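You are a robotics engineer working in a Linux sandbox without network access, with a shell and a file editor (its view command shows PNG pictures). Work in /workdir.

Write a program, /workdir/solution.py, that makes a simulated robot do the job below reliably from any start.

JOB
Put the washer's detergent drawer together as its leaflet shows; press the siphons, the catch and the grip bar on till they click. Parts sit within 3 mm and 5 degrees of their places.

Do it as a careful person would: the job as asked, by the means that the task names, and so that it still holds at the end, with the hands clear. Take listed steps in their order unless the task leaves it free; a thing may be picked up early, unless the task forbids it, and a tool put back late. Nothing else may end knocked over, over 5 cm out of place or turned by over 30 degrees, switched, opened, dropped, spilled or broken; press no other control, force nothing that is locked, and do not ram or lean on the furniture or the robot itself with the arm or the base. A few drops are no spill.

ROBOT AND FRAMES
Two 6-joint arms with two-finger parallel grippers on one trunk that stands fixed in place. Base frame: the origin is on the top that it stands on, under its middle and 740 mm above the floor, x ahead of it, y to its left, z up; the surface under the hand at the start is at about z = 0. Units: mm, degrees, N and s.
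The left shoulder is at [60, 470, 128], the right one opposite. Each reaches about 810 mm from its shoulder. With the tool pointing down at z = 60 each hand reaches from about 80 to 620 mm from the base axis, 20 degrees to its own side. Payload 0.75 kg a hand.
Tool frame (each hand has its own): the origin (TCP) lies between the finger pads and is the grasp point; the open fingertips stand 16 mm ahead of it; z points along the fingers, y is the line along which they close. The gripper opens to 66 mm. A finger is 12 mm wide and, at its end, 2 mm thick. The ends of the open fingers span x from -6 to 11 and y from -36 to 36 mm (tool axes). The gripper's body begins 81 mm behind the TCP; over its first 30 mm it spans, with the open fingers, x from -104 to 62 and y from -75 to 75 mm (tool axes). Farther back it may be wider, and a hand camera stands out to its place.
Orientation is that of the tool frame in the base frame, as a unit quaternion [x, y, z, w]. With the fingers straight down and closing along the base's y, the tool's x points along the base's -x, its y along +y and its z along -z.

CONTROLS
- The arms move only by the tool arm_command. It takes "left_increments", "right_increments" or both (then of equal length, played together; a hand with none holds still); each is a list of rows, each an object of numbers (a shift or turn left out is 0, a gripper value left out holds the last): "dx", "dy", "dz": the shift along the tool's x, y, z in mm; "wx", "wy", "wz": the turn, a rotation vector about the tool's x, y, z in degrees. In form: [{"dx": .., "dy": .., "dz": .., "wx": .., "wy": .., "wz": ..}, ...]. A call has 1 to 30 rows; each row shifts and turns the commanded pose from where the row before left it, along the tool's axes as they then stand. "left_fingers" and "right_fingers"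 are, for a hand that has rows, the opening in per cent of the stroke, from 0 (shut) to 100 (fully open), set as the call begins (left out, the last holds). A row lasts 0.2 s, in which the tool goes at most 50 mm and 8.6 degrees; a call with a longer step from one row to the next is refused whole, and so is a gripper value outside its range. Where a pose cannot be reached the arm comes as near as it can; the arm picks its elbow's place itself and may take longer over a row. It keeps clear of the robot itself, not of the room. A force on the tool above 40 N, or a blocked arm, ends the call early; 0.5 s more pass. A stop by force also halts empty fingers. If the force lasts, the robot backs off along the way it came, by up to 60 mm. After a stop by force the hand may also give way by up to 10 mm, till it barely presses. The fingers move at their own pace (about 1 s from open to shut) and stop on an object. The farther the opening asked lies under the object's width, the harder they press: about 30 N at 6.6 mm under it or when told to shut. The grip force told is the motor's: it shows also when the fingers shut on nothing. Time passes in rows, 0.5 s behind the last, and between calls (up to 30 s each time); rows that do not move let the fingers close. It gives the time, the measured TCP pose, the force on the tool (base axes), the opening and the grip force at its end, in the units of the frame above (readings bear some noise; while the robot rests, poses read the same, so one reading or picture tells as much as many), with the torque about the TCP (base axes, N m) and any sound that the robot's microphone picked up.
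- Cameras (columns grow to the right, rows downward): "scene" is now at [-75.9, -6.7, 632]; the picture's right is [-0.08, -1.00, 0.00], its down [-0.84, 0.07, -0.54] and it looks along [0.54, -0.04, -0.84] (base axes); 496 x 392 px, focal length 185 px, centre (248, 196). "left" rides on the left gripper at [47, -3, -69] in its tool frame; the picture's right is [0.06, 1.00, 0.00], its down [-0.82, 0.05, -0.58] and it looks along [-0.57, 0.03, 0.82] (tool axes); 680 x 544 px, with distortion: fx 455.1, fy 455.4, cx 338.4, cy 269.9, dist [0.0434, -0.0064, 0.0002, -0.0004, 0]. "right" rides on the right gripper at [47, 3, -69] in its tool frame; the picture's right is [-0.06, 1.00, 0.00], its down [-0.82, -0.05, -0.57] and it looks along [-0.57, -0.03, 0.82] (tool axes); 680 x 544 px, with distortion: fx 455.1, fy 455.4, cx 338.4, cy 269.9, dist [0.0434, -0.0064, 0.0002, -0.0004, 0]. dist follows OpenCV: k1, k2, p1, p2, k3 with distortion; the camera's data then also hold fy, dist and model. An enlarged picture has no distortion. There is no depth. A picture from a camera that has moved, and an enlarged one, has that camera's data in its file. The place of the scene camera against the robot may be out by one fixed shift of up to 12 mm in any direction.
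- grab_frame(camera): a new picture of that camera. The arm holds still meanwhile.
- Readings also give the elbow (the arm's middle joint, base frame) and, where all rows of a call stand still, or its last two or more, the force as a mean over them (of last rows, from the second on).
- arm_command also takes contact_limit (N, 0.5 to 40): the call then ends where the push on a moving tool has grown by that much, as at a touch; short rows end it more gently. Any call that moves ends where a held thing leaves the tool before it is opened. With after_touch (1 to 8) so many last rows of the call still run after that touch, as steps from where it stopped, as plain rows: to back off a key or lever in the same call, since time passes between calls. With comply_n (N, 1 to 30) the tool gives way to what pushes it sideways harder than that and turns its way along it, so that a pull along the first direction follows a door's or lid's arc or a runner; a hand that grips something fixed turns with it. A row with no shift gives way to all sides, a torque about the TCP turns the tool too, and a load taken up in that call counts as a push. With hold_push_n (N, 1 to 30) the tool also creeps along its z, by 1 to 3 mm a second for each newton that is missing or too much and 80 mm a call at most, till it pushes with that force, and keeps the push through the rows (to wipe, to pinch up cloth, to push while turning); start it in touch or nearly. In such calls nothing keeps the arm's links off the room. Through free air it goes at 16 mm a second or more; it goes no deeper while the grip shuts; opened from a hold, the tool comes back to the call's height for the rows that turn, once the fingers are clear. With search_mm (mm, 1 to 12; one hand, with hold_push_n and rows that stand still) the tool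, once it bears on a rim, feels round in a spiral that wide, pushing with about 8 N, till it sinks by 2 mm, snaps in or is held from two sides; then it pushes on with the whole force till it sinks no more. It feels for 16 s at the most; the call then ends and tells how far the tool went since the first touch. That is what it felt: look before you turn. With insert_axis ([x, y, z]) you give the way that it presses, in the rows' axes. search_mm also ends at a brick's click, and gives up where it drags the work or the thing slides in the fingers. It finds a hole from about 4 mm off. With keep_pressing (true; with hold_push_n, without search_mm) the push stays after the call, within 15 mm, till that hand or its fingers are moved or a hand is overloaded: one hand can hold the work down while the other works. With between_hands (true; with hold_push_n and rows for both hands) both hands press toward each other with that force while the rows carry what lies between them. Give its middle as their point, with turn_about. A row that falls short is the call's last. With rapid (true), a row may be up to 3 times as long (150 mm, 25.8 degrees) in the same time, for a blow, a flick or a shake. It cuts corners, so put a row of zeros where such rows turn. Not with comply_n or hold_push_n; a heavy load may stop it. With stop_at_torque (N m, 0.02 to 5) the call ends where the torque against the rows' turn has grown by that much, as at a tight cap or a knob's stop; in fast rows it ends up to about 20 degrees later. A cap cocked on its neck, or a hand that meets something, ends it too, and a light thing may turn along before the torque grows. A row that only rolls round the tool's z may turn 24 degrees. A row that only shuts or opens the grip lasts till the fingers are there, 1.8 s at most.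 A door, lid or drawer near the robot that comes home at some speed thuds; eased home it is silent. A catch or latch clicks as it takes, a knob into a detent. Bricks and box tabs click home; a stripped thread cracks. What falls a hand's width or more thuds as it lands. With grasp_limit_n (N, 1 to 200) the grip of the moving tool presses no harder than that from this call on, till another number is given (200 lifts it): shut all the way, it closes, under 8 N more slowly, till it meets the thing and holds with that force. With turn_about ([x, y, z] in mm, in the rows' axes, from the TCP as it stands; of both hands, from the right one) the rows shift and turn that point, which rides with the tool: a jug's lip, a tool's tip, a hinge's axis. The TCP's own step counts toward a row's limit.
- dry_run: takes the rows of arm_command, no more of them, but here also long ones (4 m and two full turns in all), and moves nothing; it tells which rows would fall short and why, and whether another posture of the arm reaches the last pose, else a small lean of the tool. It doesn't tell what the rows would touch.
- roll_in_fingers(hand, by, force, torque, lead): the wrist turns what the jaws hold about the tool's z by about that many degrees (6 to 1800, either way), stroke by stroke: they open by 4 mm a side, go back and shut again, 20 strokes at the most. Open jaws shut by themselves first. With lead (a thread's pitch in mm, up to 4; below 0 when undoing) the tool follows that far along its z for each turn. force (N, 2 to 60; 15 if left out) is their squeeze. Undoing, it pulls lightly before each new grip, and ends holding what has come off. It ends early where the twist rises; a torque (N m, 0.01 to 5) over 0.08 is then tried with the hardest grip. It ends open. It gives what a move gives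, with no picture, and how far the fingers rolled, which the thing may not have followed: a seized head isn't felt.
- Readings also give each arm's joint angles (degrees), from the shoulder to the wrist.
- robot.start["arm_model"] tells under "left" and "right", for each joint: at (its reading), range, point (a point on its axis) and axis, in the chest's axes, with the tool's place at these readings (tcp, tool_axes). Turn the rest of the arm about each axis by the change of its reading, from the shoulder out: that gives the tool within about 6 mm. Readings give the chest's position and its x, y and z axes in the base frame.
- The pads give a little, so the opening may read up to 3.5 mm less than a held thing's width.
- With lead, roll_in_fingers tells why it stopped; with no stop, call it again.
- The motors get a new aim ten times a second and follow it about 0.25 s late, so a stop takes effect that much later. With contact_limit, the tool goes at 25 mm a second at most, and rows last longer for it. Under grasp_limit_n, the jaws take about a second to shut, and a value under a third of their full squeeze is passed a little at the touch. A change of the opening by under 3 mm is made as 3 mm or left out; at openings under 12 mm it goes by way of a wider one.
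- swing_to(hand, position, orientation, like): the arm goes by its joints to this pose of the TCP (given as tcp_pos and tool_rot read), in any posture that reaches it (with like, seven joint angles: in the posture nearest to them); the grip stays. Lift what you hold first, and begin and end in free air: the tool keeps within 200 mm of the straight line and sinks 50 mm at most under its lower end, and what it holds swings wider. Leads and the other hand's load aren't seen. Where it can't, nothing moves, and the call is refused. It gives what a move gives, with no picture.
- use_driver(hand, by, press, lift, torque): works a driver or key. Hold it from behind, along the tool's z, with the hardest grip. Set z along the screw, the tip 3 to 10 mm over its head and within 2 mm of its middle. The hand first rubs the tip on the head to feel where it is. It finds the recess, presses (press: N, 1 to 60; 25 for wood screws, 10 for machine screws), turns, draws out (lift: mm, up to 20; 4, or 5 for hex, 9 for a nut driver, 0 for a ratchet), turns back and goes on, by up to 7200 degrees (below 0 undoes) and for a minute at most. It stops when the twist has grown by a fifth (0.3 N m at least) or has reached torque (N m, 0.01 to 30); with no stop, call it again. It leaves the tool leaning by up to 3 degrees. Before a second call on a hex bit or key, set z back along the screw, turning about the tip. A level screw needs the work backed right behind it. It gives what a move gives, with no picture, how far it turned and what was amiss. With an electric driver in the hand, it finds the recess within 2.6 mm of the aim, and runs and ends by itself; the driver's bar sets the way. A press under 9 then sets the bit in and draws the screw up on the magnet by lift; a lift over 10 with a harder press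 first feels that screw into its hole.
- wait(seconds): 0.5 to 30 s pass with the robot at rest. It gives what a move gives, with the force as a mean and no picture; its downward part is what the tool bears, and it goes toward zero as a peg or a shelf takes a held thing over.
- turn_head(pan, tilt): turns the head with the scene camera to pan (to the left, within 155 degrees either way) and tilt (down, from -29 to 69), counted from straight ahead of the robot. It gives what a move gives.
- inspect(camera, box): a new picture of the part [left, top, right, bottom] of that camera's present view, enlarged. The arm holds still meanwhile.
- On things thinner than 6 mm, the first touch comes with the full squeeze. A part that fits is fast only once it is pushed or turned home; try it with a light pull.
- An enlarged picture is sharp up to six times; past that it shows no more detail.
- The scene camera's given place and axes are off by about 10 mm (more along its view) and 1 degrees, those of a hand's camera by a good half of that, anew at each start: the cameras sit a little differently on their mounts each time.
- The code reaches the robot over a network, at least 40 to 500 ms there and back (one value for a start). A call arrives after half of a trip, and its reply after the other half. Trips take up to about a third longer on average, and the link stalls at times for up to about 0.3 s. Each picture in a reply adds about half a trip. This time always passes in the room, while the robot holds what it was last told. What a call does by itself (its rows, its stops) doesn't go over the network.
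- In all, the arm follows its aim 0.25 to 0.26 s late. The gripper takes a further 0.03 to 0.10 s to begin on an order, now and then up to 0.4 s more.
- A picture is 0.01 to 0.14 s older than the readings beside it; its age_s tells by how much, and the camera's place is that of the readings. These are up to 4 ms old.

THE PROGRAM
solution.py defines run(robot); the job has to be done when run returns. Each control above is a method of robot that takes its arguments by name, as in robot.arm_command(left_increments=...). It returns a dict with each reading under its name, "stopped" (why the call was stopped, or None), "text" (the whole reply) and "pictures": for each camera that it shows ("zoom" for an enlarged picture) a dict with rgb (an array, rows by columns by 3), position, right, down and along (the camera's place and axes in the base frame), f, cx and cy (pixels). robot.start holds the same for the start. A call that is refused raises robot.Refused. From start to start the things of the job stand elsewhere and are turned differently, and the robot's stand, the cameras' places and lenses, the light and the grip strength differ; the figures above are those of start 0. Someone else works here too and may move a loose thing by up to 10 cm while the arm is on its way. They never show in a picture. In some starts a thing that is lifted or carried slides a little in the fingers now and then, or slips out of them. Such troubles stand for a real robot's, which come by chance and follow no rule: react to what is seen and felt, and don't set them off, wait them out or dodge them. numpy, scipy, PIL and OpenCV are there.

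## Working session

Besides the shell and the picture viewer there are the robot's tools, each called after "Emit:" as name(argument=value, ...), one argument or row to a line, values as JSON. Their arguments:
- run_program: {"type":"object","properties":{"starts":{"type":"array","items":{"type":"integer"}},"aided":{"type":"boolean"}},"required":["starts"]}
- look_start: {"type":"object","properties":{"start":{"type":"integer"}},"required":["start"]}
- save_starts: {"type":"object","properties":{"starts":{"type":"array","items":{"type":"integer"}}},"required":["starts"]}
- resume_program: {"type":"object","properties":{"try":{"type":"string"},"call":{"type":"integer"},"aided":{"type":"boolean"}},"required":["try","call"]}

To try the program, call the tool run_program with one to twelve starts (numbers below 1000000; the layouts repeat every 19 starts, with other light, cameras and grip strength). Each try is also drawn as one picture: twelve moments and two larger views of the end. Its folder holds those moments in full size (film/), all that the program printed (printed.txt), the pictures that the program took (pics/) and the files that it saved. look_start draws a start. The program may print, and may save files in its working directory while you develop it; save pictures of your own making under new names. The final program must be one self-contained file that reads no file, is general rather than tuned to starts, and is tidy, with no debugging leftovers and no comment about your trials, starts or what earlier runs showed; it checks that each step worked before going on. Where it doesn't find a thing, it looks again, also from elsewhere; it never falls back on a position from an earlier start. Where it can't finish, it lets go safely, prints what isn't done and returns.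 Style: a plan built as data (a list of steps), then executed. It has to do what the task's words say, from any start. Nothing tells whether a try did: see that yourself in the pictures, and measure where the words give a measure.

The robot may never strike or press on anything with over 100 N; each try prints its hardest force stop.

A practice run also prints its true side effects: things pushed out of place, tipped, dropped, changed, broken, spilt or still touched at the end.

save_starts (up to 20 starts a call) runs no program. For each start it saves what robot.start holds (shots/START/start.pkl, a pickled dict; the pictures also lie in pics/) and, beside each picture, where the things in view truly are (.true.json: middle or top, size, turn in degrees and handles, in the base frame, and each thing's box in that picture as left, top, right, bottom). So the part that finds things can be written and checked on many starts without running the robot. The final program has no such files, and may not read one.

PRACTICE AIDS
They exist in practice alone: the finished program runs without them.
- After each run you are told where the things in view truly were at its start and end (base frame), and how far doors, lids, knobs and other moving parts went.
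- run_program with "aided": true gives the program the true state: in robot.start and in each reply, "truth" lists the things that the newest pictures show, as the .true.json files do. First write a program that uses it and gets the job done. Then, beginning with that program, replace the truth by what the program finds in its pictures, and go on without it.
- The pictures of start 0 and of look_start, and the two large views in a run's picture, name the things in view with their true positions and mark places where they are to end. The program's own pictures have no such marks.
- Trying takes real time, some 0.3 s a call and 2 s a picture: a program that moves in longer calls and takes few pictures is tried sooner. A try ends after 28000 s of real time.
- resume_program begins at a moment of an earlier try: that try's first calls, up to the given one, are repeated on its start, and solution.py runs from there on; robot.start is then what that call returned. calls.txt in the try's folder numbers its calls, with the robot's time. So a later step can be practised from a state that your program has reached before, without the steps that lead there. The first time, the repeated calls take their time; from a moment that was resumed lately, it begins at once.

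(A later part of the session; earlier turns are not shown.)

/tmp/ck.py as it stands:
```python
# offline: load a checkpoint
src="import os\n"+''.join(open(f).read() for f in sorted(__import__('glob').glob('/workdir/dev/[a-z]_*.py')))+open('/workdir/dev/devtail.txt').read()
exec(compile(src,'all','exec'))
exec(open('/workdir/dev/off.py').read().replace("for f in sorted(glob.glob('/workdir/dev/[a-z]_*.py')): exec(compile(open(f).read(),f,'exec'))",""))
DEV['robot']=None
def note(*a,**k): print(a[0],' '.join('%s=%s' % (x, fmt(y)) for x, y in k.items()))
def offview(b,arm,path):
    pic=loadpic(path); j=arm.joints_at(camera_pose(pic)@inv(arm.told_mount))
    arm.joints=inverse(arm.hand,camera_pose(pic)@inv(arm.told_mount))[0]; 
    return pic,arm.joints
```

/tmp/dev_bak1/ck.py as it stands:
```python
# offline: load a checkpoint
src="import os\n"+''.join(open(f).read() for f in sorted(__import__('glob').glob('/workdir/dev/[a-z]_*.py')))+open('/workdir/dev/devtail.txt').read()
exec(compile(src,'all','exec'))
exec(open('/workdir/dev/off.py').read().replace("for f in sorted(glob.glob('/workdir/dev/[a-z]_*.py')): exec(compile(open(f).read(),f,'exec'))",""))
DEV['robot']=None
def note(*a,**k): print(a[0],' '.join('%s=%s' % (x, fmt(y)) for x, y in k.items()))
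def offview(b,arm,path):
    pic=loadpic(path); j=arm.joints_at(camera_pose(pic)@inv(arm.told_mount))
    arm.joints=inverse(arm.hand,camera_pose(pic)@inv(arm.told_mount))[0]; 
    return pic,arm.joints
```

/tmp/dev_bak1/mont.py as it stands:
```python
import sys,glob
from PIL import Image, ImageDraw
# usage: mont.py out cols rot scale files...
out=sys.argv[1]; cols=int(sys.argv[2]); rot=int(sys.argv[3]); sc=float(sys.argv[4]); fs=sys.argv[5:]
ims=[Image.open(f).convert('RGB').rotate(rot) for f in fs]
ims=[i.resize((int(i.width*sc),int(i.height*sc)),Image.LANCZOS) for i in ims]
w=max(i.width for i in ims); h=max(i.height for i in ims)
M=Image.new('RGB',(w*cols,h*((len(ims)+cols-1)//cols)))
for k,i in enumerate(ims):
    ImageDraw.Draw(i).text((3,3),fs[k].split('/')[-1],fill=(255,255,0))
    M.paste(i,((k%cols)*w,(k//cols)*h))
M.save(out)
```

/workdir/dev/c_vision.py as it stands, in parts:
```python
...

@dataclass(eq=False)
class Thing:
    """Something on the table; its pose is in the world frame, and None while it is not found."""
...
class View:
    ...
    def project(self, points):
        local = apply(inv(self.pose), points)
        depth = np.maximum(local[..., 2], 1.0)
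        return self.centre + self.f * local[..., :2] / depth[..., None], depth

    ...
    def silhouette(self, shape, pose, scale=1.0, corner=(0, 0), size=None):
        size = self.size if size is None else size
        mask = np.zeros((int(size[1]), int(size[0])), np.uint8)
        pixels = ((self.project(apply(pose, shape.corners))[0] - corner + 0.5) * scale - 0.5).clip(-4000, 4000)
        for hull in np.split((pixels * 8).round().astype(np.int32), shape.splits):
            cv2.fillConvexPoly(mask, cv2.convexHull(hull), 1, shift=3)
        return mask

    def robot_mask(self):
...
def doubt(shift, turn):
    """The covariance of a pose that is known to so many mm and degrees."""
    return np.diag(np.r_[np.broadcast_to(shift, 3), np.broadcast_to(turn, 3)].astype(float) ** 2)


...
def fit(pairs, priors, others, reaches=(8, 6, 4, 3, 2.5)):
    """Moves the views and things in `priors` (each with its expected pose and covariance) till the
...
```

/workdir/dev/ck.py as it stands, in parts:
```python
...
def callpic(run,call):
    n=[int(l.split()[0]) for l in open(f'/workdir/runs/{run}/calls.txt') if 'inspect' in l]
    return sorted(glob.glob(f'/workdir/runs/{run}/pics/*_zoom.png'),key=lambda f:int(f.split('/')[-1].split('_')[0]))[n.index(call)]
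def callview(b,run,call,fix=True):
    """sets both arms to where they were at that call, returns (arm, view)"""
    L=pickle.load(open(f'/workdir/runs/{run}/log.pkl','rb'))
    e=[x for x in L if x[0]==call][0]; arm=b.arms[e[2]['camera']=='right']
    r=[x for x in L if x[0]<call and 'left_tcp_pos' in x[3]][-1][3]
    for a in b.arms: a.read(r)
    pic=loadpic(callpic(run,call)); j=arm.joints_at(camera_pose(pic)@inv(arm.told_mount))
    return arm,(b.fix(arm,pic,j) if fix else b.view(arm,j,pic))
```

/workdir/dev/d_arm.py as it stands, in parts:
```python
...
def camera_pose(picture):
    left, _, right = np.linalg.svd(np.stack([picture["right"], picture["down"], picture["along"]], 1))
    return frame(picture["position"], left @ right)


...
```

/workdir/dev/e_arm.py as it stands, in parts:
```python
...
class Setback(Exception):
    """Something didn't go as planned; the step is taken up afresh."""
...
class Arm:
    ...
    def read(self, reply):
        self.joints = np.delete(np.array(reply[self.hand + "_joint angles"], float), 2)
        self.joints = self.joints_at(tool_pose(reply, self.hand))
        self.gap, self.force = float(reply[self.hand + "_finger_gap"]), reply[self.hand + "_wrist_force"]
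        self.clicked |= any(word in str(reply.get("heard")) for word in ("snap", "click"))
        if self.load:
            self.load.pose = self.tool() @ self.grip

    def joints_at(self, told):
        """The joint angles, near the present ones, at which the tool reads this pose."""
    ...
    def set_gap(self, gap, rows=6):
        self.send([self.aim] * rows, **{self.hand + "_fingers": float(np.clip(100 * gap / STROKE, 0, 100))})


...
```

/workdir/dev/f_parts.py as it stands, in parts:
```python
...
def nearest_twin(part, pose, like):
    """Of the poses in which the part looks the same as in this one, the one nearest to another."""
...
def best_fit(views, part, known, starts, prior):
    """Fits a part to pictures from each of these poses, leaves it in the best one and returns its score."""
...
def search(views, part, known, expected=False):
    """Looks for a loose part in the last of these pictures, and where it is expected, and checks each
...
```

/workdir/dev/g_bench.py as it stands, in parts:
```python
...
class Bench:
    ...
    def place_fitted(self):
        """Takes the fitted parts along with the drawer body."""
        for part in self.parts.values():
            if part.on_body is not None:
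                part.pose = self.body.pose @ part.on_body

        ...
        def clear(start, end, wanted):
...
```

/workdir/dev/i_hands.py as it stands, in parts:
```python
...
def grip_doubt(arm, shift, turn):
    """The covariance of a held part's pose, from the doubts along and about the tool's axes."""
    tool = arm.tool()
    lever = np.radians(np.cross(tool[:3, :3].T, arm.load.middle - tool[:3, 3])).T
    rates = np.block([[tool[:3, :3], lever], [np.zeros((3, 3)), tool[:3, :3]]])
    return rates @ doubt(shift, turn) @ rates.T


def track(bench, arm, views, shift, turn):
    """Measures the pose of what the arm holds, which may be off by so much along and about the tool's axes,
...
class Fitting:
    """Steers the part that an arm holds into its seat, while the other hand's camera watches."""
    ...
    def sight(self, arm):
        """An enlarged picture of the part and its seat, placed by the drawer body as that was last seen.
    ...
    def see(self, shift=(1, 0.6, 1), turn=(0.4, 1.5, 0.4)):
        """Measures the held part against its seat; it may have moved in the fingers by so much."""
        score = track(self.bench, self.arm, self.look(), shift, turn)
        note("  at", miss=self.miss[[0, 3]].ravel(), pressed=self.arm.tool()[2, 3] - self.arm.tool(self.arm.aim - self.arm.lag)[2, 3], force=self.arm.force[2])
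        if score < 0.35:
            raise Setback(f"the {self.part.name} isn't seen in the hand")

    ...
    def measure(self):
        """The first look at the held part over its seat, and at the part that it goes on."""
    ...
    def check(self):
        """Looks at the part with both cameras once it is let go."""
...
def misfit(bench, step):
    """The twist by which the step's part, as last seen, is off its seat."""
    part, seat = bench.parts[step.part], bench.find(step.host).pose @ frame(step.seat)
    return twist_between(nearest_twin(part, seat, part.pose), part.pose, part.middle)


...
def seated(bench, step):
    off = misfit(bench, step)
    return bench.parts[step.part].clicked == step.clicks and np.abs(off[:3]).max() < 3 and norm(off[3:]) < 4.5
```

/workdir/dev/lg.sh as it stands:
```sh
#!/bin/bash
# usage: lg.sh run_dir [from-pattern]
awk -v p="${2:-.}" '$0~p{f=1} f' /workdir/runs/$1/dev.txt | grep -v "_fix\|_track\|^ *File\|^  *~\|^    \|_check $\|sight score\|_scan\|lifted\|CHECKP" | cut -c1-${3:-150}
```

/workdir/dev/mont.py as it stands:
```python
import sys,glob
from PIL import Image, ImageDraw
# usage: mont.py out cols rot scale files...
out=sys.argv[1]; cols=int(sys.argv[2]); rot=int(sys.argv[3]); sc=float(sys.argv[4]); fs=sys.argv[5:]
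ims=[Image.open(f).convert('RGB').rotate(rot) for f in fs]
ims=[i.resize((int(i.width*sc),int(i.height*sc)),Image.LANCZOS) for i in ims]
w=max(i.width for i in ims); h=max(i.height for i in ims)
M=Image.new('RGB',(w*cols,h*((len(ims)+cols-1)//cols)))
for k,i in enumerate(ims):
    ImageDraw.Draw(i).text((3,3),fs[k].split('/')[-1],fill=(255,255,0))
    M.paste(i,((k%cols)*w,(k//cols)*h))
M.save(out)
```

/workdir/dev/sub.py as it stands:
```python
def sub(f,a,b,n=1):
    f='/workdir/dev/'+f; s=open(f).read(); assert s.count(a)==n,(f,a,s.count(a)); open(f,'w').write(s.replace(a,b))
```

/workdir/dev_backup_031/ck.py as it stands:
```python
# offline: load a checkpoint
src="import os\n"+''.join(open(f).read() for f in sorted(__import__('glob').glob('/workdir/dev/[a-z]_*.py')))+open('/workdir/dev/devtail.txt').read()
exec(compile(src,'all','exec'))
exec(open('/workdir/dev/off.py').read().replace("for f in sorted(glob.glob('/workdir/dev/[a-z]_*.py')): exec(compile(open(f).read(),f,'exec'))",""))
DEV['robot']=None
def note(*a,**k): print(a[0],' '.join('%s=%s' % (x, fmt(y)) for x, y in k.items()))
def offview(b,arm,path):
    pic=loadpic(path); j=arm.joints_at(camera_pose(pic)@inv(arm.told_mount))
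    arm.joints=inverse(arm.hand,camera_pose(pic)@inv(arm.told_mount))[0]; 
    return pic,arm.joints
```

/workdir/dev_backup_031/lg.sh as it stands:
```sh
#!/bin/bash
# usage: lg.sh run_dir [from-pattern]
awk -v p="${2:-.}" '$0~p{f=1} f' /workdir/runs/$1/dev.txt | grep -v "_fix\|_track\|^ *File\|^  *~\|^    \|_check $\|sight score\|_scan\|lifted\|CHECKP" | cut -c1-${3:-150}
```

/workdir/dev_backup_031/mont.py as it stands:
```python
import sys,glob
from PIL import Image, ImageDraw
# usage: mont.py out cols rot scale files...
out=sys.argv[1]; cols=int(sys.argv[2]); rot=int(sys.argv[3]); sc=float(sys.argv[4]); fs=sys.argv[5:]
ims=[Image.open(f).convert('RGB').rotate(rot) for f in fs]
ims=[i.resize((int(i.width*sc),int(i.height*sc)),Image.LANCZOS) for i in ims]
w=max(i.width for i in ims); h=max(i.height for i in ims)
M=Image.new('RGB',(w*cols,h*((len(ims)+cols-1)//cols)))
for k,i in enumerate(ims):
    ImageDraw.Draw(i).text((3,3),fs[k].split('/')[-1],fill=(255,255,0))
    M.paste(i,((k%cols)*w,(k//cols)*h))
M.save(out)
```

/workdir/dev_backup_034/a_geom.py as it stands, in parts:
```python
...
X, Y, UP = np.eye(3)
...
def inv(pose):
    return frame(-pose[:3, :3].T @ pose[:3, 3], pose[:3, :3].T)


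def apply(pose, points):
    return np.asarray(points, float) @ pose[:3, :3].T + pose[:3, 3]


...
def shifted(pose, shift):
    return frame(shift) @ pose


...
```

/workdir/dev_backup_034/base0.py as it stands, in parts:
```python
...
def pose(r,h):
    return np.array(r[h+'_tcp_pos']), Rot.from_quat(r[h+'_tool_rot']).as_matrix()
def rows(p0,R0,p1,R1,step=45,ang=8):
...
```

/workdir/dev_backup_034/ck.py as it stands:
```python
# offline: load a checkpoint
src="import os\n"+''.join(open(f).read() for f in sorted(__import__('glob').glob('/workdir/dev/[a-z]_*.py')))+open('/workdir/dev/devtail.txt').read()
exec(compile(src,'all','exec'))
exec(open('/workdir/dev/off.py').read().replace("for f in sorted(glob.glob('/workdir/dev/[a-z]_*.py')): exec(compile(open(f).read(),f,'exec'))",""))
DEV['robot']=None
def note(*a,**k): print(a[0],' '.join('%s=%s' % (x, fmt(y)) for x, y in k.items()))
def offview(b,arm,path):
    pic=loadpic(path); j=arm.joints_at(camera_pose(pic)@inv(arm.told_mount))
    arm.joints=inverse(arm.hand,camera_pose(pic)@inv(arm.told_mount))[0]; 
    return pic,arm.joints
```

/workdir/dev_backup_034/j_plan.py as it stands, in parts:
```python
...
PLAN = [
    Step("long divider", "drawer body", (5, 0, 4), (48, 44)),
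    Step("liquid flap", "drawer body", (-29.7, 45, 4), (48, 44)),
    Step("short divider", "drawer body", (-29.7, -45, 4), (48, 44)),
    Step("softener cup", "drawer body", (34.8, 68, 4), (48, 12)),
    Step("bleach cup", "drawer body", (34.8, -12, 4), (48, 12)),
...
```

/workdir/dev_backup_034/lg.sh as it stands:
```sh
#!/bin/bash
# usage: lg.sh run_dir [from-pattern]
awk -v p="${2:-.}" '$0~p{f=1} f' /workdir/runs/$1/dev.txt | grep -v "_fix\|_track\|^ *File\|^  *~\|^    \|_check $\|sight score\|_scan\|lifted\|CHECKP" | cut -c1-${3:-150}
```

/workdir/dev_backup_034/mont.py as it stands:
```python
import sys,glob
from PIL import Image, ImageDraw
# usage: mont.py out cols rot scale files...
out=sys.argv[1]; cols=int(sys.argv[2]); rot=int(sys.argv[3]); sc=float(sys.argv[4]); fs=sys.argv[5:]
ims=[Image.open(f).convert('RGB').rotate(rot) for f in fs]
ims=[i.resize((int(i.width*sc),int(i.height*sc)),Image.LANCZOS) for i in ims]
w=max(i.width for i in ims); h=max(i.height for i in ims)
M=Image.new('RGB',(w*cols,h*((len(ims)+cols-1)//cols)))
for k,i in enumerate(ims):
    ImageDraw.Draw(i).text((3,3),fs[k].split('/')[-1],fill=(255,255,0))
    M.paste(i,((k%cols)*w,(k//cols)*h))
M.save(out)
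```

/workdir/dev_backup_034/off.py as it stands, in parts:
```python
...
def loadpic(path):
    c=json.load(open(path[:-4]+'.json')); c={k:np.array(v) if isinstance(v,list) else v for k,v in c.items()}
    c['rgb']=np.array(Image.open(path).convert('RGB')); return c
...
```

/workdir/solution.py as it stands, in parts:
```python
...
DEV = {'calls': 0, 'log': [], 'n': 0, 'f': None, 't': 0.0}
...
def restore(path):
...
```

```bash
cd /workdir && dev/lg.sh 035_start49 "STEP grip bar" 200 | head -70; awk '/STEP grip bar/{f=1} f' runs/035_start49/dev.txt | grep "_track" | awk '{print $3,$4}' | tr '\n' ' '
```

```text
[497 1156s] STEP grip bar
[499 1161s] v231_locate score=0.74 moved=[2.56 1.89 -4.51 -0.26 -0.82 -0.64] at=[116.8 383.9 17.4]
[502 1168s] v233_locate score=0.71 moved=[-2.28 -1.97 2.50 -2.41 -0.21 0.51] at=[119.3 385.8 12.9]
[502 1168s] plan part=grip bar hand=left final=True leans=(12.40 9.85) width=16 joints=[47.9 19.0 89.2 -10.1 66.2 51.7]
[506 1181s] v235_pregrasp score=0.69 all=0.66 colour=0.00 n=88 moved=[0.53 -1.01 1.18 0.47 -0.07 -0.37] arm=[-0.61 0.25 -0.15]
[511 1192s] gripped gap=15.10 width=16 miss=[0.63 0.39 0.27 0.21 -0.25 0.04] after=[0.29 -0.32 0.17 0.61 -0.34 0.01]
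[518 1207s]   at miss=[3.44 2.18 -27.9 3.50 1.96 -26.3] pressed=9.16 force=2.20
[518 1207s] v238_host score=0.72 moved=[0.39 0.24 -0.19 -0.18 -0.10 -0.01]
[518 1207s] v239_host score=0.72 moved=[0.39 0.24 -0.19 -0.18 -0.10 -0.01]
[522 1213s] widetrack score=0.62 before=0.60 moved=[-0.03 0.26 0.12 -1.93 0.02 0.02]
[522 1213s]   at miss=[-0.11 0.55 -12.5 -0.16 0.85 -12.7] pressed=9.27 force=3.50
[525 1220s] widetrack score=0.62 before=0.61 moved=[-0.11 -0.48 0.01 -1.30 0.16 0.07]
[525 1220s]   at miss=[0.28 -0.22 -9.0 0.29 -0.28 -8.9] pressed=9.07 force=4.50
[528 1228s] widetrack score=0.62 before=0.62 moved=[0.19 0.22 -0.02 -0.53 0.19 0.07]
[528 1228s]   at miss=[0.02 0.27 -9.0 0.08 -0.10 -8.8] pressed=12.56 force=9.80
[531 1235s] widetrack score=0.62 before=0.62 moved=[-0.44 -0.25 0.06 -0.43 0.24 0.06]
[531 1235s]   at miss=[0.13 0.42 -9.0 0.16 0.22 -8.8] pressed=13.69 force=9.50
[534 1243s] widetrack score=0.61 before=0.61 moved=[0.05 -0.05 0.07 -0.02 0.10 0.05]
[534 1243s]   at miss=[0.01 0.50 -9.0 0.04 0.34 -8.9] pressed=14.86 force=14.50
[537 1250s] widetrack score=0.61 before=0.61 moved=[0.19 0.00 -0.02 0.17 0.14 0.07]
[537 1250s]   at miss=[-0.18 0.47 -9.0 -0.14 0.27 -9.0] pressed=16.11 force=9.20
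[537 1250s] retry 
[540 1253s] widetrack score=0.61 before=0.61 moved=[-0.14 -0.21 0.55 0.19 0.02 -0.01]
[540 1253s]   at miss=[0.39 -0.16 -20.6 0.42 -0.31 -20.4] pressed=-12.69 force=-5.90
[544 1257s] widetrack score=0.61 before=0.60 moved=[-0.14 0.42 -0.53 0.08 -0.00 0.05]
[544 1257s]   at miss=[-0.29 0.12 -12.9 -0.32 0.32 -13.2] pressed=7.91 force=3.50
[547 1265s] widetrack score=0.59 before=0.59 moved=[0.17 -0.10 0.16 0.12 -0.01 -0.11]
[547 1265s]   at miss=[0.40 -0.13 -9.2 0.51 -0.78 -9.1] pressed=7.35 force=6.00
[550 1272s] widetrack score=0.61 before=0.61 moved=[0.18 0.15 0.04 -0.01 0.52 0.06]
[550 1272s]   at miss=[0.05 0.12 -9.2 0.02 0.29 -9.0] pressed=10.77 force=9.40
[553 1280s] widetrack score=0.61 before=0.61 moved=[0.02 -0.02 0.09 0.21 0.24 0.11]
[553 1280s]   at miss=[-0.10 0.33 -9.2 -0.06 0.13 -9.0] pressed=11.85 force=8.00
[556 1287s] widetrack score=0.60 before=0.60 moved=[-0.40 -0.05 0.10 0.10 0.25 -0.00]
[556 1287s]   at miss=[-0.49 0.07 -9.2 -0.49 0.10 -8.8] pressed=12.88 force=15.20
[559 1295s] widetrack score=0.60 before=0.60 moved=[-0.12 -0.04 0.02 -0.10 0.29 0.03]
[559 1295s]   at miss=[-0.52 1.00 -9.1 -0.44 0.57 -8.9] pressed=14.05 force=14.70
[559 1295s] retry 
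[562 1298s] widetrack score=0.62 before=0.62 moved=[0.09 -0.30 0.48 0.22 0.04 0.06]
[562 1298s]   at miss=[-0.96 1.01 -22.0 -0.85 0.34 -21.6] pressed=-11.45 force=-5.10
[566 1302s] widetrack score=0.61 before=0.61 moved=[0.12 0.35 -0.68 0.13 0.02 0.11]
[566 1302s]   at miss=[-1.11 0.19 -14.3 -1.03 -0.27 -14.5] pressed=7.06 force=2.70
[569 1310s] widetrack score=0.61 before=0.61 moved=[0.16 0.27 0.32 0.07 -0.04 0.02]
[569 1310s]   at miss=[0.92 0.08 -9.4 0.95 -0.12 -9.3] pressed=5.16 force=0.90
[572 1318s] widetrack score=0.61 before=0.61 moved=[-0.10 -0.06 -0.23 0.18 0.53 -0.03]
[572 1318s]   at miss=[1.00 0.68 -8.0 0.98 0.85 -7.2] pressed=7.16 force=0.70
[575 1325s] widetrack score=0.51 before=0.51 moved=[0.21 -0.33 -0.25 0.20 0.09 0.05]
[575 1325s]   at miss=[0.95 1.65 -3.40 1.12 0.79 -1.21] pressed=6.22 force=0.70
[577 1331s] SOUND heard: snap
[577 1331s] push n=9 force=(2.30 -4.20 14.20) at=[2.41 145.7 84.6] gap=15.10
[578 1333s] push n=16 force=(6.50 -8.50 22.10) at=[2.34 146.0 84.2] gap=15.10
[586 1347s] v276_check score=0.67 off=[-0.63 -0.31 0.14 -0.67 0.20 0.04]
v236_track score=0.66 v237_track score=0.66 v240_track score=0.60 v241_track score=0.60 v242_track score=0.61 v243_track score=0.61 v244_track score=0.62 v245_track score=0.62 v246_track score=0.62 v247_track score=0.62 v248_track score=0.61 v249_track score=0.61 v250_track score=0.61 v251_track score=0.61 v252_track score=0.61 v253_track score=0.61 v254_track score=0.60 v255_track score=0.60 v256_track score=0.59 v257_track score=0.59 v258_track score=0.61 v259_track score=0.61 v260_track score=0.61 v261_track score=0.61 v262_track score=0.60 v263_track score=0.60 v264_track score=0.60 v265_track score=0.60 v266_track score=0.62 v267_track score=0.62 v268_track score=0.61 v269_track score=0.61 v270_track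 score=0.61 v271_track score=0.61 v272_track score=0.61 v273_track score=0.61 v274_track score=0.51 v275_track score=0.51 
```

```bash
cd /workdir/runs/035_start49 && python3 ../../dev/mont.py /tmp/m.png 3 0 1 v235_pregrasp.jpg v244_track.jpg v245_track.jpg v274_track.jpg v275_track.jpg v276_check.jpg
```

```text
(no output)
```

View /tmp/m.png

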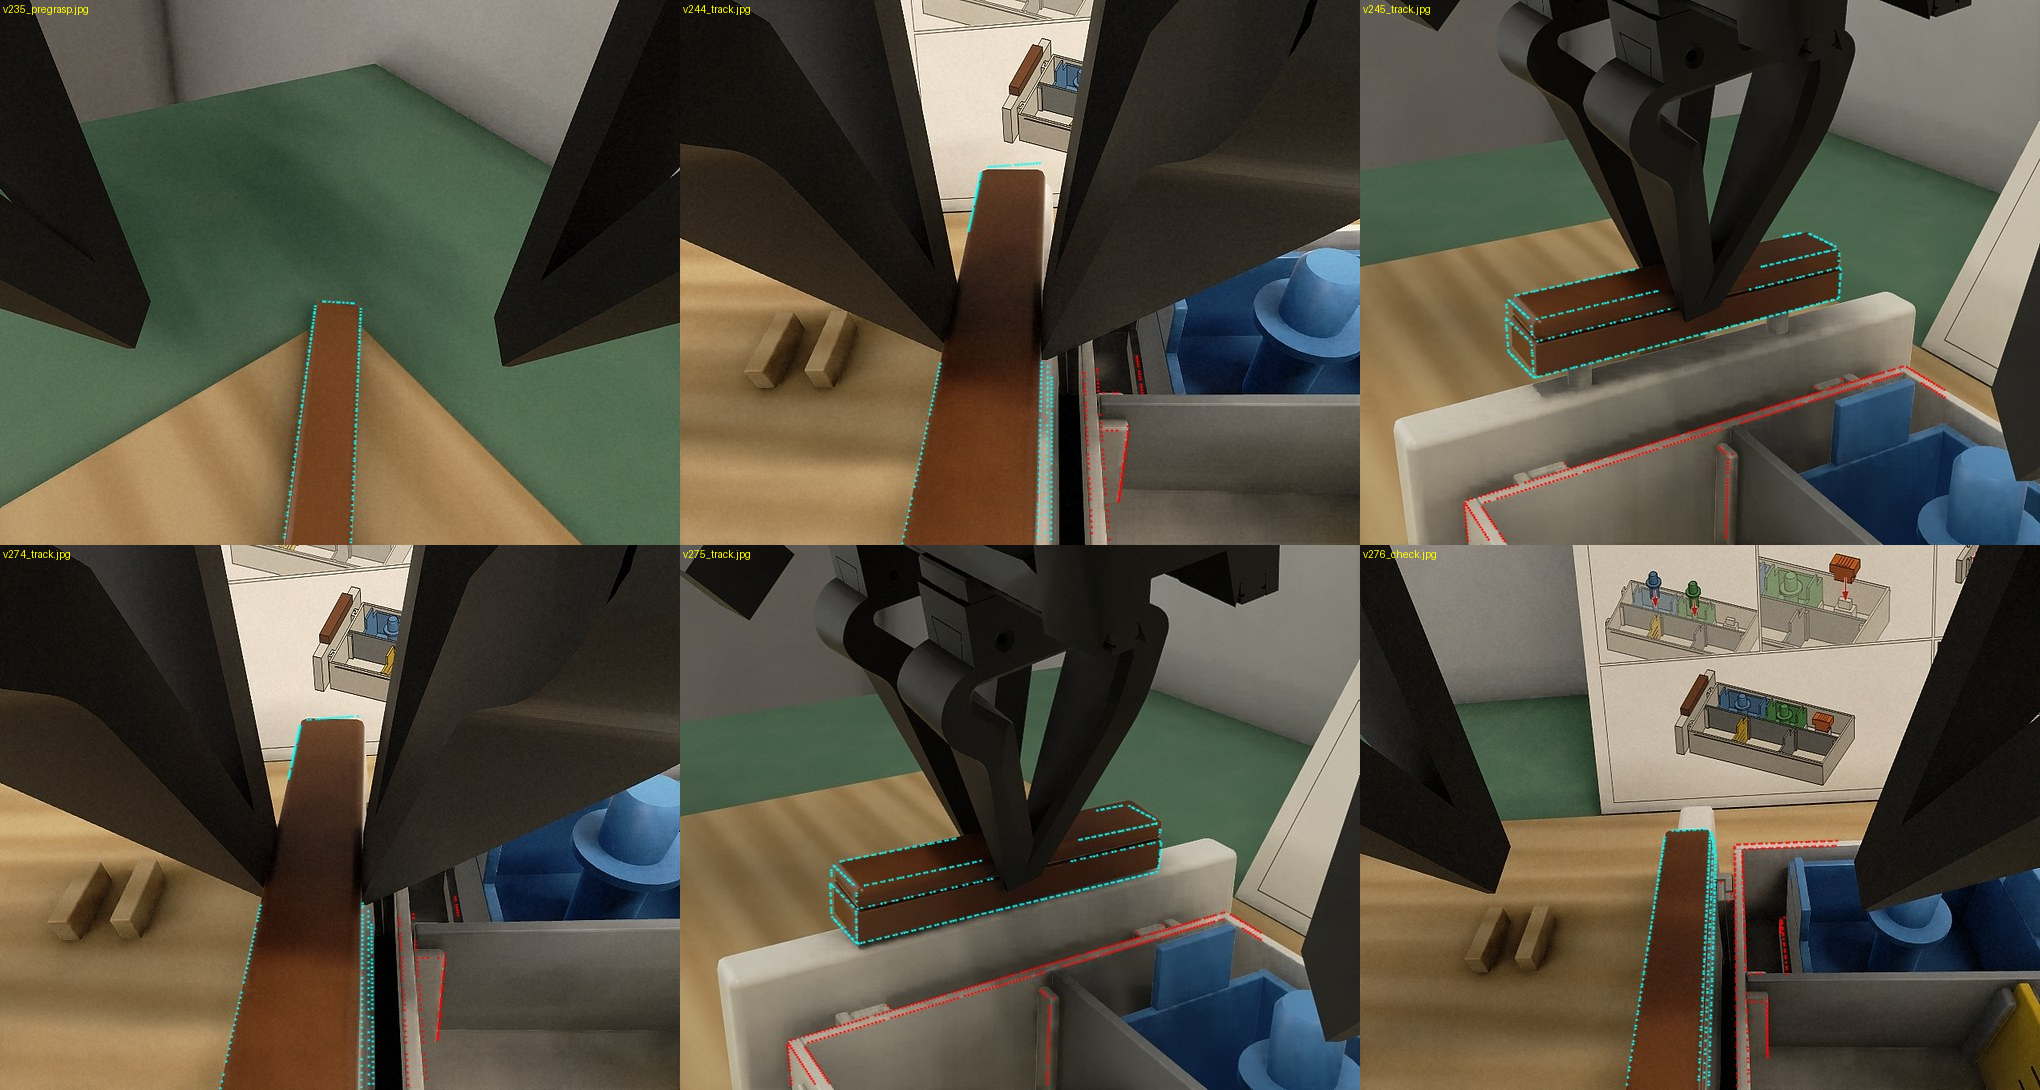

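```bash
cd /workdir && grep -h "_pregrasp" runs/035_*/dev.txt | grep -o "colour=[0-9.]*" | sort | uniq -c | head -8; python3 - <<'E'
exec(open('/workdir/dev/sub.py').read())
sub('c_vision.py','''        size = self.size if size is None else size
        mask = np.zeros((int(size[1]), int(size[0])), np.uint8)
        pixels = ((self.project(apply(pose, shape.corners))[0] - corner + 0.5) * scale - 0.5).clip(-4000, 4000)
        for hull in np.split((pixels * 8).round().astype(np.int32), shape.splits):
            cv2.fillConvexPoly(mask, cv2.convexHull(hull), 1, shift=3)
        return mask
''','''        """The mask of a shape in the picture, or in a scaled cut from it."""
        size = self.size if size is None else size
        mask = np.zeros((int(size[1]), int(size[0])), np.uint8)
        for hull in map(in_front, np.split(apply(inv(self.pose) @ pose, shape.corners), shape.splits)):
            if len(hull):
                pixels = (self.centre + self.f * hull[:, :2] / hull[:, 2:] - corner + 0.5) * scale - 0.5
                cv2.fillConvexPoly(mask, cv2.convexHull((pixels * 8).round().astype(np.int32)), 1, shift=3)
        return mask
''')
sub('c_vision.py','''@dataclass(eq=False)
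class Thing:''','''def in_front(corners, near=20.0):
    """Points that span the piece of a convex body, in a camera's frame, that lies before the camera."""
    ahead, behind = corners[corners[:, 2] >= near], corners[corners[:, 2] < near][:, None]
    if not len(behind):
        return ahead
    cuts = ahead + (behind - ahead) * (ahead[:, 2:] - near) / (ahead - behind)[..., 2:]
    return np.r_[ahead, cuts.reshape(-1, 3)]


@dataclass(eq=False)
class Thing:''')
E
cat dev/off.py; ls runs/035_start49 | grep ck_; head -5 runs/035_start49/calls.txt; nproc; free -g; du -sh runs; df -h /workdir | tail -1
```

```text
      3 colour=0.00
      1 colour=0.01
      1 colour=0.44
      1 colour=0.56
      1 colour=0.62
      2 colour=0.68
      1 colour=0.69
      2 colour=0.71
# offline helpers
import json,glob,sys,pickle,time,os
from PIL import Image
for f in sorted(glob.glob('/workdir/dev/[a-z]_*.py')): exec(compile(open(f).read(),f,'exec'))
np.set_printoptions(precision=2,suppress=True,linewidth=200)
def loadpic(path):
    c=json.load(open(path[:-4]+'.json')); c={k:np.array(v) if isinstance(v,list) else v for k,v in c.items()}
    c['rgb']=np.array(Image.open(path).convert('RGB')); return c
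def startmount(s,h):
    d=pickle.load(open(f'/workdir/shots/{s}/start.pkl','rb')); return inv(tool_pose(d,h))@camera_pose(d['pictures'][h])
def own_screens(M,gap=66,m=4): return [Screen(apply(inv(M),p),m) for p in hand_pieces(gap)[:4]]
def draw(view,things,sc=1,others=None):
    im=cv2.resize(view.rgb,None,fx=sc,fy=sc,interpolation=cv2.INTER_CUBIC)
    for t in things:
        s=view.samples(t,things if others is None else others,4,3000)
        for u in (view.project(apply(t.pose,s[:,0]))[0]+.5)*sc-.5: cv2.circle(im,tuple((u*16).round().astype(int)),11,(255,0,0) if t.colour not in('orange','brown') else (0,255,255),-1,cv2.LINE_AA,4)
    return im
def sheet(ims,cols,out='/tmp/m.png',sc=1,flip=True,labels=None):
    ims=[cv2.resize(i[::-1,::-1] if flip else i,None,fx=sc,fy=sc,interpolation=cv2.INTER_AREA) for i in ims]
    h=max(i.shape[0] for i in ims); w=max(i.shape[1] for i in ims)
    M=np.zeros((h*((len(ims)+cols-1)//cols),w*cols,3),np.uint8)
    for k,i in enumerate(ims):
        if labels: cv2.putText(i,str(labels[k]),(3,14),0,.45,(255,255,0),1)
        M[k//cols*h:k//cols*h+i.shape[0],k%cols*w:k%cols*w+i.shape[1]]=i
    Image.fromarray(M).save(out)
def truth(s):
    d={}
    for c in ['scene','left','right']:
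        for t in json.load(open(f'/workdir/shots/{s}/pics/000_{c}.true.json'))['things']: d[t['name']]=t
    return d
ck_bleach_cup.pkl
ck_bleach_siphon.pkl
ck_front_panel.pkl
ck_grip_bar.pkl
ck_held_bleach_cup_273.pkl
ck_held_bleach_siphon_369.pkl
ck_held_front_panel_458.pkl
ck_held_grip_bar_512.pkl
ck_held_liquid_flap_102.pkl
ck_held_long_divider_58.pkl
ck_held_release_catch_414.pkl
ck_held_short_divider_153.pkl
ck_held_softener_cup_204.pkl
ck_held_softener_siphon_324.pkl
ck_liquid_flap.pkl
ck_long_divider.pkl
ck_release_catch.pkl
ck_short_divider.pkl
ck_softener_cup.pkl
ck_softener_siphon.pkl
ck_survey.pkl
1 0.9 s swing_to
2 4.5 s arm_command
3 7.8 s arm_command
4 8.8 s swing_to
5 11.6 s arm_command
2
               total        used        free      shared  buff/cache   available
Mem:               3           0           3           0           0           3
Swap:              0           0           0
6.4G	runs
/dev/vda        252G  8.1G   74G  10% /
```

```bash
cd /workdir && cat > dev/replay.py <<'E'
# offline replay of the looks of an insertion. usage: exec; rows=replay(run, ckfile)
exec(open('/workdir/dev/ck.py').read())
import re
def note(*a,**k): pass
_L={}
def runlog(run):
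    if run not in _L:
        _L.clear()
        n=[int(l.split()[0]) for l in open(f'/workdir/runs/{run}/calls.txt') if 'inspect' in l]
        fs=sorted(glob.glob(f'/workdir/runs/{run}/pics/*_zoom.png'),key=lambda f:int(f.split('/')[-1].split('_')[0]))
        _L[run]=pickle.load(open(f'/workdir/runs/{run}/log.pkl','rb')),dict(zip(n,fs))
    return _L[run]
def replay(run,ck,hook=None):
    b=restore(ck); c0=DEV['calls']; L,pics=runlog(run)
    arm=[a for a in b.arms if a.load][0]; step=[s for s in PLAN if s.part==arm.load.name][0]
    F=Fitting(b,step,b.errand); F.post_watcher=lambda:None
    L=[e for e in L if e[0]>c0]; rows=[]; first=True; i=0
    while i<len(L):
        e=L[i]
        if e[1]=='inspect':
            if not (i+1<len(L) and L[i+1][1]=='inspect'): break
            q={x[2]['camera']:loadpic(pics[x[0]]) for x in L[i:i+2]}
            b.photograph=lambda a,points=None:(q[a.hand],a.joints_at(camera_pose(q[a.hand])@inv(a.told_mount)))
            ok=True
            try:
                if arm.load is None:
                    F.part.clicked=step.clicks; F.check()
                elif first: F.measure()
                else: F.see()
            except Setback: ok=False
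            first=False
            rows.append(dict(call=e[0],held=arm.load is not None,ok=ok,miss=F.miss,height=F.height,off=misfit(b,step),engaged=F.height<step.lips[-1]-3,score=DEV.get('score')))
            if hook: hook(F,rows[-1])
            if arm.load is None: break
            i+=2; continue
        if e[2].get(arm.hand+'_fingers',0)>0: arm.load=None
        if 'left_tcp_pos' in e[3]:
            for a in b.arms: a.read(e[3])
        i+=1
    return step.part,rows
def cases(pat='*',runs='035_*'):
    return [(f.split('/')[-2],f) for f in sorted(glob.glob(f'/workdir/runs/{runs}/ck_held_{pat}_*.pkl')) if not re.search('start(46|52)',f)]
def _one(c):
    try: return (c[0],)+replay(*c)
    except Exception: print(c,traceback.format_exc()); return c[0],'',[]
def evaluate(cs,out=None):
    import multiprocessing as mp
    with mp.Pool(2) as p: R=p.map(_one,cs,1)
    if out: pickle.dump(R,open(out,'wb'))
    report(R); return R
def report(R):
    for s in PLAN:
        rs=[r for _,n,rows in R if n==s.part for r in rows]
        if not rs: continue
        h=np.array([r['off'] for r in rs if r['held'] and r['engaged']] or [np.zeros(6)]); c=np.array([r['off'] for r in rs if not r['held']])
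        lat=np.array([np.r_[r['miss'][:,:2].mean(0)] for r in rs if r['held'] and r['engaged']] or [np.zeros(2)])
        print('%-16s'%s.part,'held n=%d'%len(h),'mean',lat.mean(0),'rms',np.sqrt((lat**2).mean(0)),'max',abs(lat).max(0),'| check mean',c.mean(0),'rms',np.sqrt((c**2).mean(0)),'bad',sum(not r['ok'] for r in rs))
E
cat > /tmp/r1.py <<'E'
exec(open('/workdir/dev/replay.py').read())
t=time.time(); evaluate(cases(),'/tmp/R0.pkl'); print(time.time()-t)
E
OPENBLAS_NUM_THREADS=1 timeout 570 python3 /tmp/r1.py
```

```text
long divider     held n=25 mean [-0.24 -0.04] rms [0.47 0.43] max [1.12 0.97] | check mean [ 0.48  0.18 -0.07  0.06 -0.39  0.06] rms [0.57 0.34 0.09 0.11 0.42 0.16] bad 0
liquid flap      held n=29 mean [-0.46  0.17] rms [0.86 0.82] max [1.93 2.28] | check mean [ 0.6  -0.11 -0.37 -0.12  0.08  0.03] rms [0.7  0.37 0.73 0.35 0.39 0.26] bad 0
short divider    held n=29 mean [-0.45 -0.12] rms [0.96 0.73] max [2.7  2.48] | check mean [ 0.61 -0.26 -0.17  0.13  0.18  0.11] rms [1.25 0.44 0.39 0.27 0.61 0.69] bad 0
softener cup     held n=25 mean [-0.4  -0.09] rms [0.78 0.61] max [1.45 1.77] | check mean [ 0.74  0.38 -0.14  0.04  0.15  0.02] rms [0.78 0.46 0.27 0.09 0.2  0.16] bad 0
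bleach cup       held n=26 mean [-0.35 -0.18] rms [0.75 0.67] max [1.5  1.43] | check mean [ 0.61  0.36 -0.09  0.02  0.08  0.09] rms [0.75 0.6  0.13 0.1  0.23 0.23] bad 0
softener siphon  held n=8 mean [0.84 0.35] rms [1.09 0.73] max [2.03 1.22] | check mean [-0.7  -0.6  -0.03 -0.08 -0.44 -0.  ] rms [0.86 0.73 0.16 0.22 0.62 0.  ] bad 0
bleach siphon    held n=8 mean [0.97 0.46] rms [1.14 1.11] max [1.69 2.71] | check mean [-0.52 -0.45 -0.07 -0.09 -0.23  0.  ] rms [0.82 0.57 0.14 0.24 0.4  0.  ] bad 0
release catch    held n=10 mean [ 0.31 -0.23] rms [0.59 0.61] max [1.22 1.16] | check mean [ 0.15  0.08  0.7   0.08 -0.44  0.67] rms [0.52 0.26 0.73 0.38 0.6  0.89] bad 0
front panel      held n=27 mean [0.12 0.36] rms [0.53 0.51] max [1.84 1.11] | check mean [-0.28 -0.45  0.09 -0.14  0.16  0.09] rms [0.44 0.57 0.19 0.16 0.2  0.11] bad 0
grip bar         held n=10 mean [-0.31 -0.06] rms [1.1  0.83] max [2.04 1.22] | check mean [ 0.19  0.76 -0.33 -0.66  0.1   0.17] rms [0.94 1.28 0.66 1.82 0.23 0.47] bad 0
126.54600095748901
```

```bash
cd /workdir && cat > /tmp/r2.py <<'E'
exec(open('/workdir/dev/replay.py').read())
MODE=sys.argv[1]
def look(self):
    bench, body = self.bench, self.bench.body
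    priors = dict(self.sight(arm) for arm in (self.arm, self.arm.mate))
    views, priors[body] = list(priors), (body.pose, doubt((2, 2, 0.01), (0.01, 0.01, 0.7)))
    result = fit([(view, body) for view in views], priors, bench.things, (4, 3, 2.5))
    bench.place_fitted()
    for view in views:
        view.score = result.score(view)
    body.score = result.score(body)
    self.priors=priors
    return views
Fitting.look=look
def joint(self, prior):
    bench=self.bench; views=[self.views[a] for a in (self.arm,self.arm.mate)]
    things=[bench.body,self.part]; priors={**self.priors,self.part:prior}
    if 'host' in MODE and self.host is not bench.body:
        things.append(self.host); priors[self.host]=(self.host.pose,doubt(0.4,0.3))
    fit(list(itertools.product(views,things)),priors,bench.things,(4,3,2.5))
    if len(things)>2: self.host.on_body=inv(bench.body.pose)@self.host.pose
    bench.place_fitted()
def see(self, shift=(1, 0.6, 1), turn=(0.4, 1.5, 0.4)):
    arm=self.arm; views=self.look(); 
    prior=(self.part.pose,grip_doubt(arm,shift,turn))
    score = track(self.bench, self.arm, views, shift, turn)
    if 'anchor' in MODE:
        tool=views[0].pose@inv(arm.mount); g=nearest_twin(self.part,self.way.tool@inv(self.way.grasp),self.part.pose)
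    joint(self,(self.part.pose,grip_doubt(arm,shift,turn)))
    arm.grip = inv(arm.tool()) @ self.part.pose
Fitting.see=see
def check(self):
    bench, part = self.bench, self.part
    part.on_body = inv(bench.body.pose) @ part.pose
    try:
        views = self.look()
    finally:
        part.on_body = None
    starts = [part.pose] + [shifted(self.seat, height * UP) for height in (0, 2, 4)]
    score = best_fit(views, part, bench.things, starts, (self.seat, doubt(3, 3)))
    joint(self,(self.seat, doubt(3, 3)))
    if score < 0.45 or not seated(bench, self.step):
        raise Setback(f"the {part.name} isn't seen in its seat")
Fitting.check=check
t=time.time(); evaluate(cases(),'/tmp/R_%s.pkl'%MODE); print(time.time()-t)
E
OPENBLAS_NUM_THREADS=1 timeout 570 python3 /tmp/r2.py joint;OPENBLAS_NUM_THREADS=1 timeout 570 python3 /tmp/r2.py host
```

```text
long divider     held n=25 mean [-0.17 -0.01] rms [0.42 0.55] max [1.04 1.52] | check mean [ 0.5   0.16 -0.05  0.06 -0.52  0.06] rms [0.58 0.37 0.11 0.09 0.52 0.15] bad 0
liquid flap      held n=29 mean [-0.5   0.04] rms [0.9  0.75] max [1.78 1.83] | check mean [ 0.61 -0.17 -0.34 -0.17  0.06 -0.04] rms [0.71 0.38 0.74 0.37 0.38 0.23] bad 0
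short divider    held n=29 mean [-0.45 -0.09] rms [0.85 0.49] max [1.78 1.  ] | check mean [ 0.62 -0.43 -0.04  0.08  0.03 -0.07] rms [0.89 0.47 0.08 0.32 0.37 0.51] bad 0
softener cup     held n=25 mean [-0.39 -0.21] rms [0.79 0.58] max [1.49 0.92] | check mean [ 0.78  0.47 -0.06  0.09  0.11  0.02] rms [0.83 0.5  0.08 0.09 0.14 0.17] bad 0
bleach cup       held n=26 mean [-0.36 -0.15] rms [0.73 0.63] max [1.57 1.38] | check mean [ 0.6   0.38 -0.13  0.03  0.07  0.11] rms [0.74 0.6  0.15 0.05 0.14 0.24] bad 0
softener siphon  held n=8 mean [0.72 0.29] rms [0.92 0.66] max [1.48 1.26] | check mean [-0.55 -0.56 -0.1  -0.   -0.33 -0.  ] rms [0.8  0.73 0.13 0.18 0.44 0.  ] bad 0
bleach siphon    held n=8 mean [0.91 0.42] rms [1.16 0.9 ] max [1.91 2.23] | check mean [-0.64 -0.34  0.15 -0.07 -0.26 -0.  ] rms [0.91 0.67 0.39 0.17 0.4  0.  ] bad 0
release catch    held n=10 mean [0.26 0.01] rms [0.64 0.34] max [1.29 0.71] | check mean [ 0.1   0.16  0.67 -0.01 -0.53  0.49] rms [0.36 0.35 0.7  0.26 0.76 0.59] bad 0
front panel      held n=26 mean [0.08 0.23] rms [0.33 0.33] max [0.83 0.62] | check mean [-0.29 -0.32  0.28  0.1   0.12  0.12] rms [0.43 0.43 0.3  0.11 0.14 0.15] bad 0
grip bar         held n=9 mean [-0.46 -0.13] rms [1.01 0.91] max [2.02 1.71] | check mean [ 0.47  1.   -0.41 -1.13  0.06  0.16] rms [1.32 1.46 0.69 1.86 0.18 0.48] bad 1
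135.40884399414062
long divider     held n=25 mean [-0.17 -0.01] rms [0.42 0.55] max [1.04 1.52] | check mean [ 0.5   0.16 -0.05  0.06 -0.52  0.06] rms [0.58 0.37 0.11 0.09 0.52 0.15] bad 0
liquid flap      held n=29 mean [-0.5   0.04] rms [0.9  0.75] max [1.78 1.83] | check mean [ 0.61 -0.17 -0.34 -0.17  0.06 -0.04] rms [0.71 0.38 0.74 0.37 0.38 0.23] bad 0
short divider    held n=29 mean [-0.45 -0.09] rms [0.85 0.49] max [1.78 1.  ] | check mean [ 0.62 -0.43 -0.04  0.08  0.03 -0.07] rms [0.89 0.47 0.08 0.32 0.37 0.51] bad 0
softener cup     held n=25 mean [-0.39 -0.21] rms [0.79 0.58] max [1.49 0.92] | check mean [ 0.78  0.47 -0.06  0.09  0.11  0.02] rms [0.83 0.5  0.08 0.09 0.14 0.17] bad 0
bleach cup       held n=26 mean [-0.36 -0.15] rms [0.73 0.63] max [1.57 1.38] | check mean [ 0.6   0.38 -0.13  0.03  0.07  0.11] rms [0.74 0.6  0.15 0.05 0.14 0.24] bad 0
softener siphon  held n=8 mean [ 0.23 -0.21] rms [0.51 0.47] max [0.82 0.73] | check mean [ 0.2   0.02 -0.06  0.02 -0.43 -0.  ] rms [0.92 0.11 0.12 0.18 0.59 0.  ] bad 0
bleach siphon    held n=8 mean [0.66 0.19] rms [0.9 0.9] max [1.68 2.41] | check mean [-0.15  0.06  0.05 -0.03 -0.16 -0.  ] rms [0.35 0.15 0.24 0.18 0.28 0.  ] bad 0
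release catch    held n=10 mean [0.26 0.01] rms [0.64 0.34] max [1.29 0.71] | check mean [ 0.1   0.16  0.67 -0.01 -0.53  0.49] rms [0.36 0.35 0.7  0.26 0.76 0.59] bad 0
front panel      held n=26 mean [0.08 0.23] rms [0.33 0.33] max [0.83 0.62] | check mean [-0.29 -0.32  0.28  0.1   0.12  0.12] rms [0.43 0.43 0.3  0.11 0.14 0.15] bad 0
grip bar         held n=9 mean [-0.04 -0.44] rms [0.93 1.22] max [2.36 3.03] | check mean [ 0.03  0.79 -0.68  0.34 -0.11 -0.03] rms [1.18 1.76 1.01 2.2  0.39 0.71] bad 1
129.83991479873657
```

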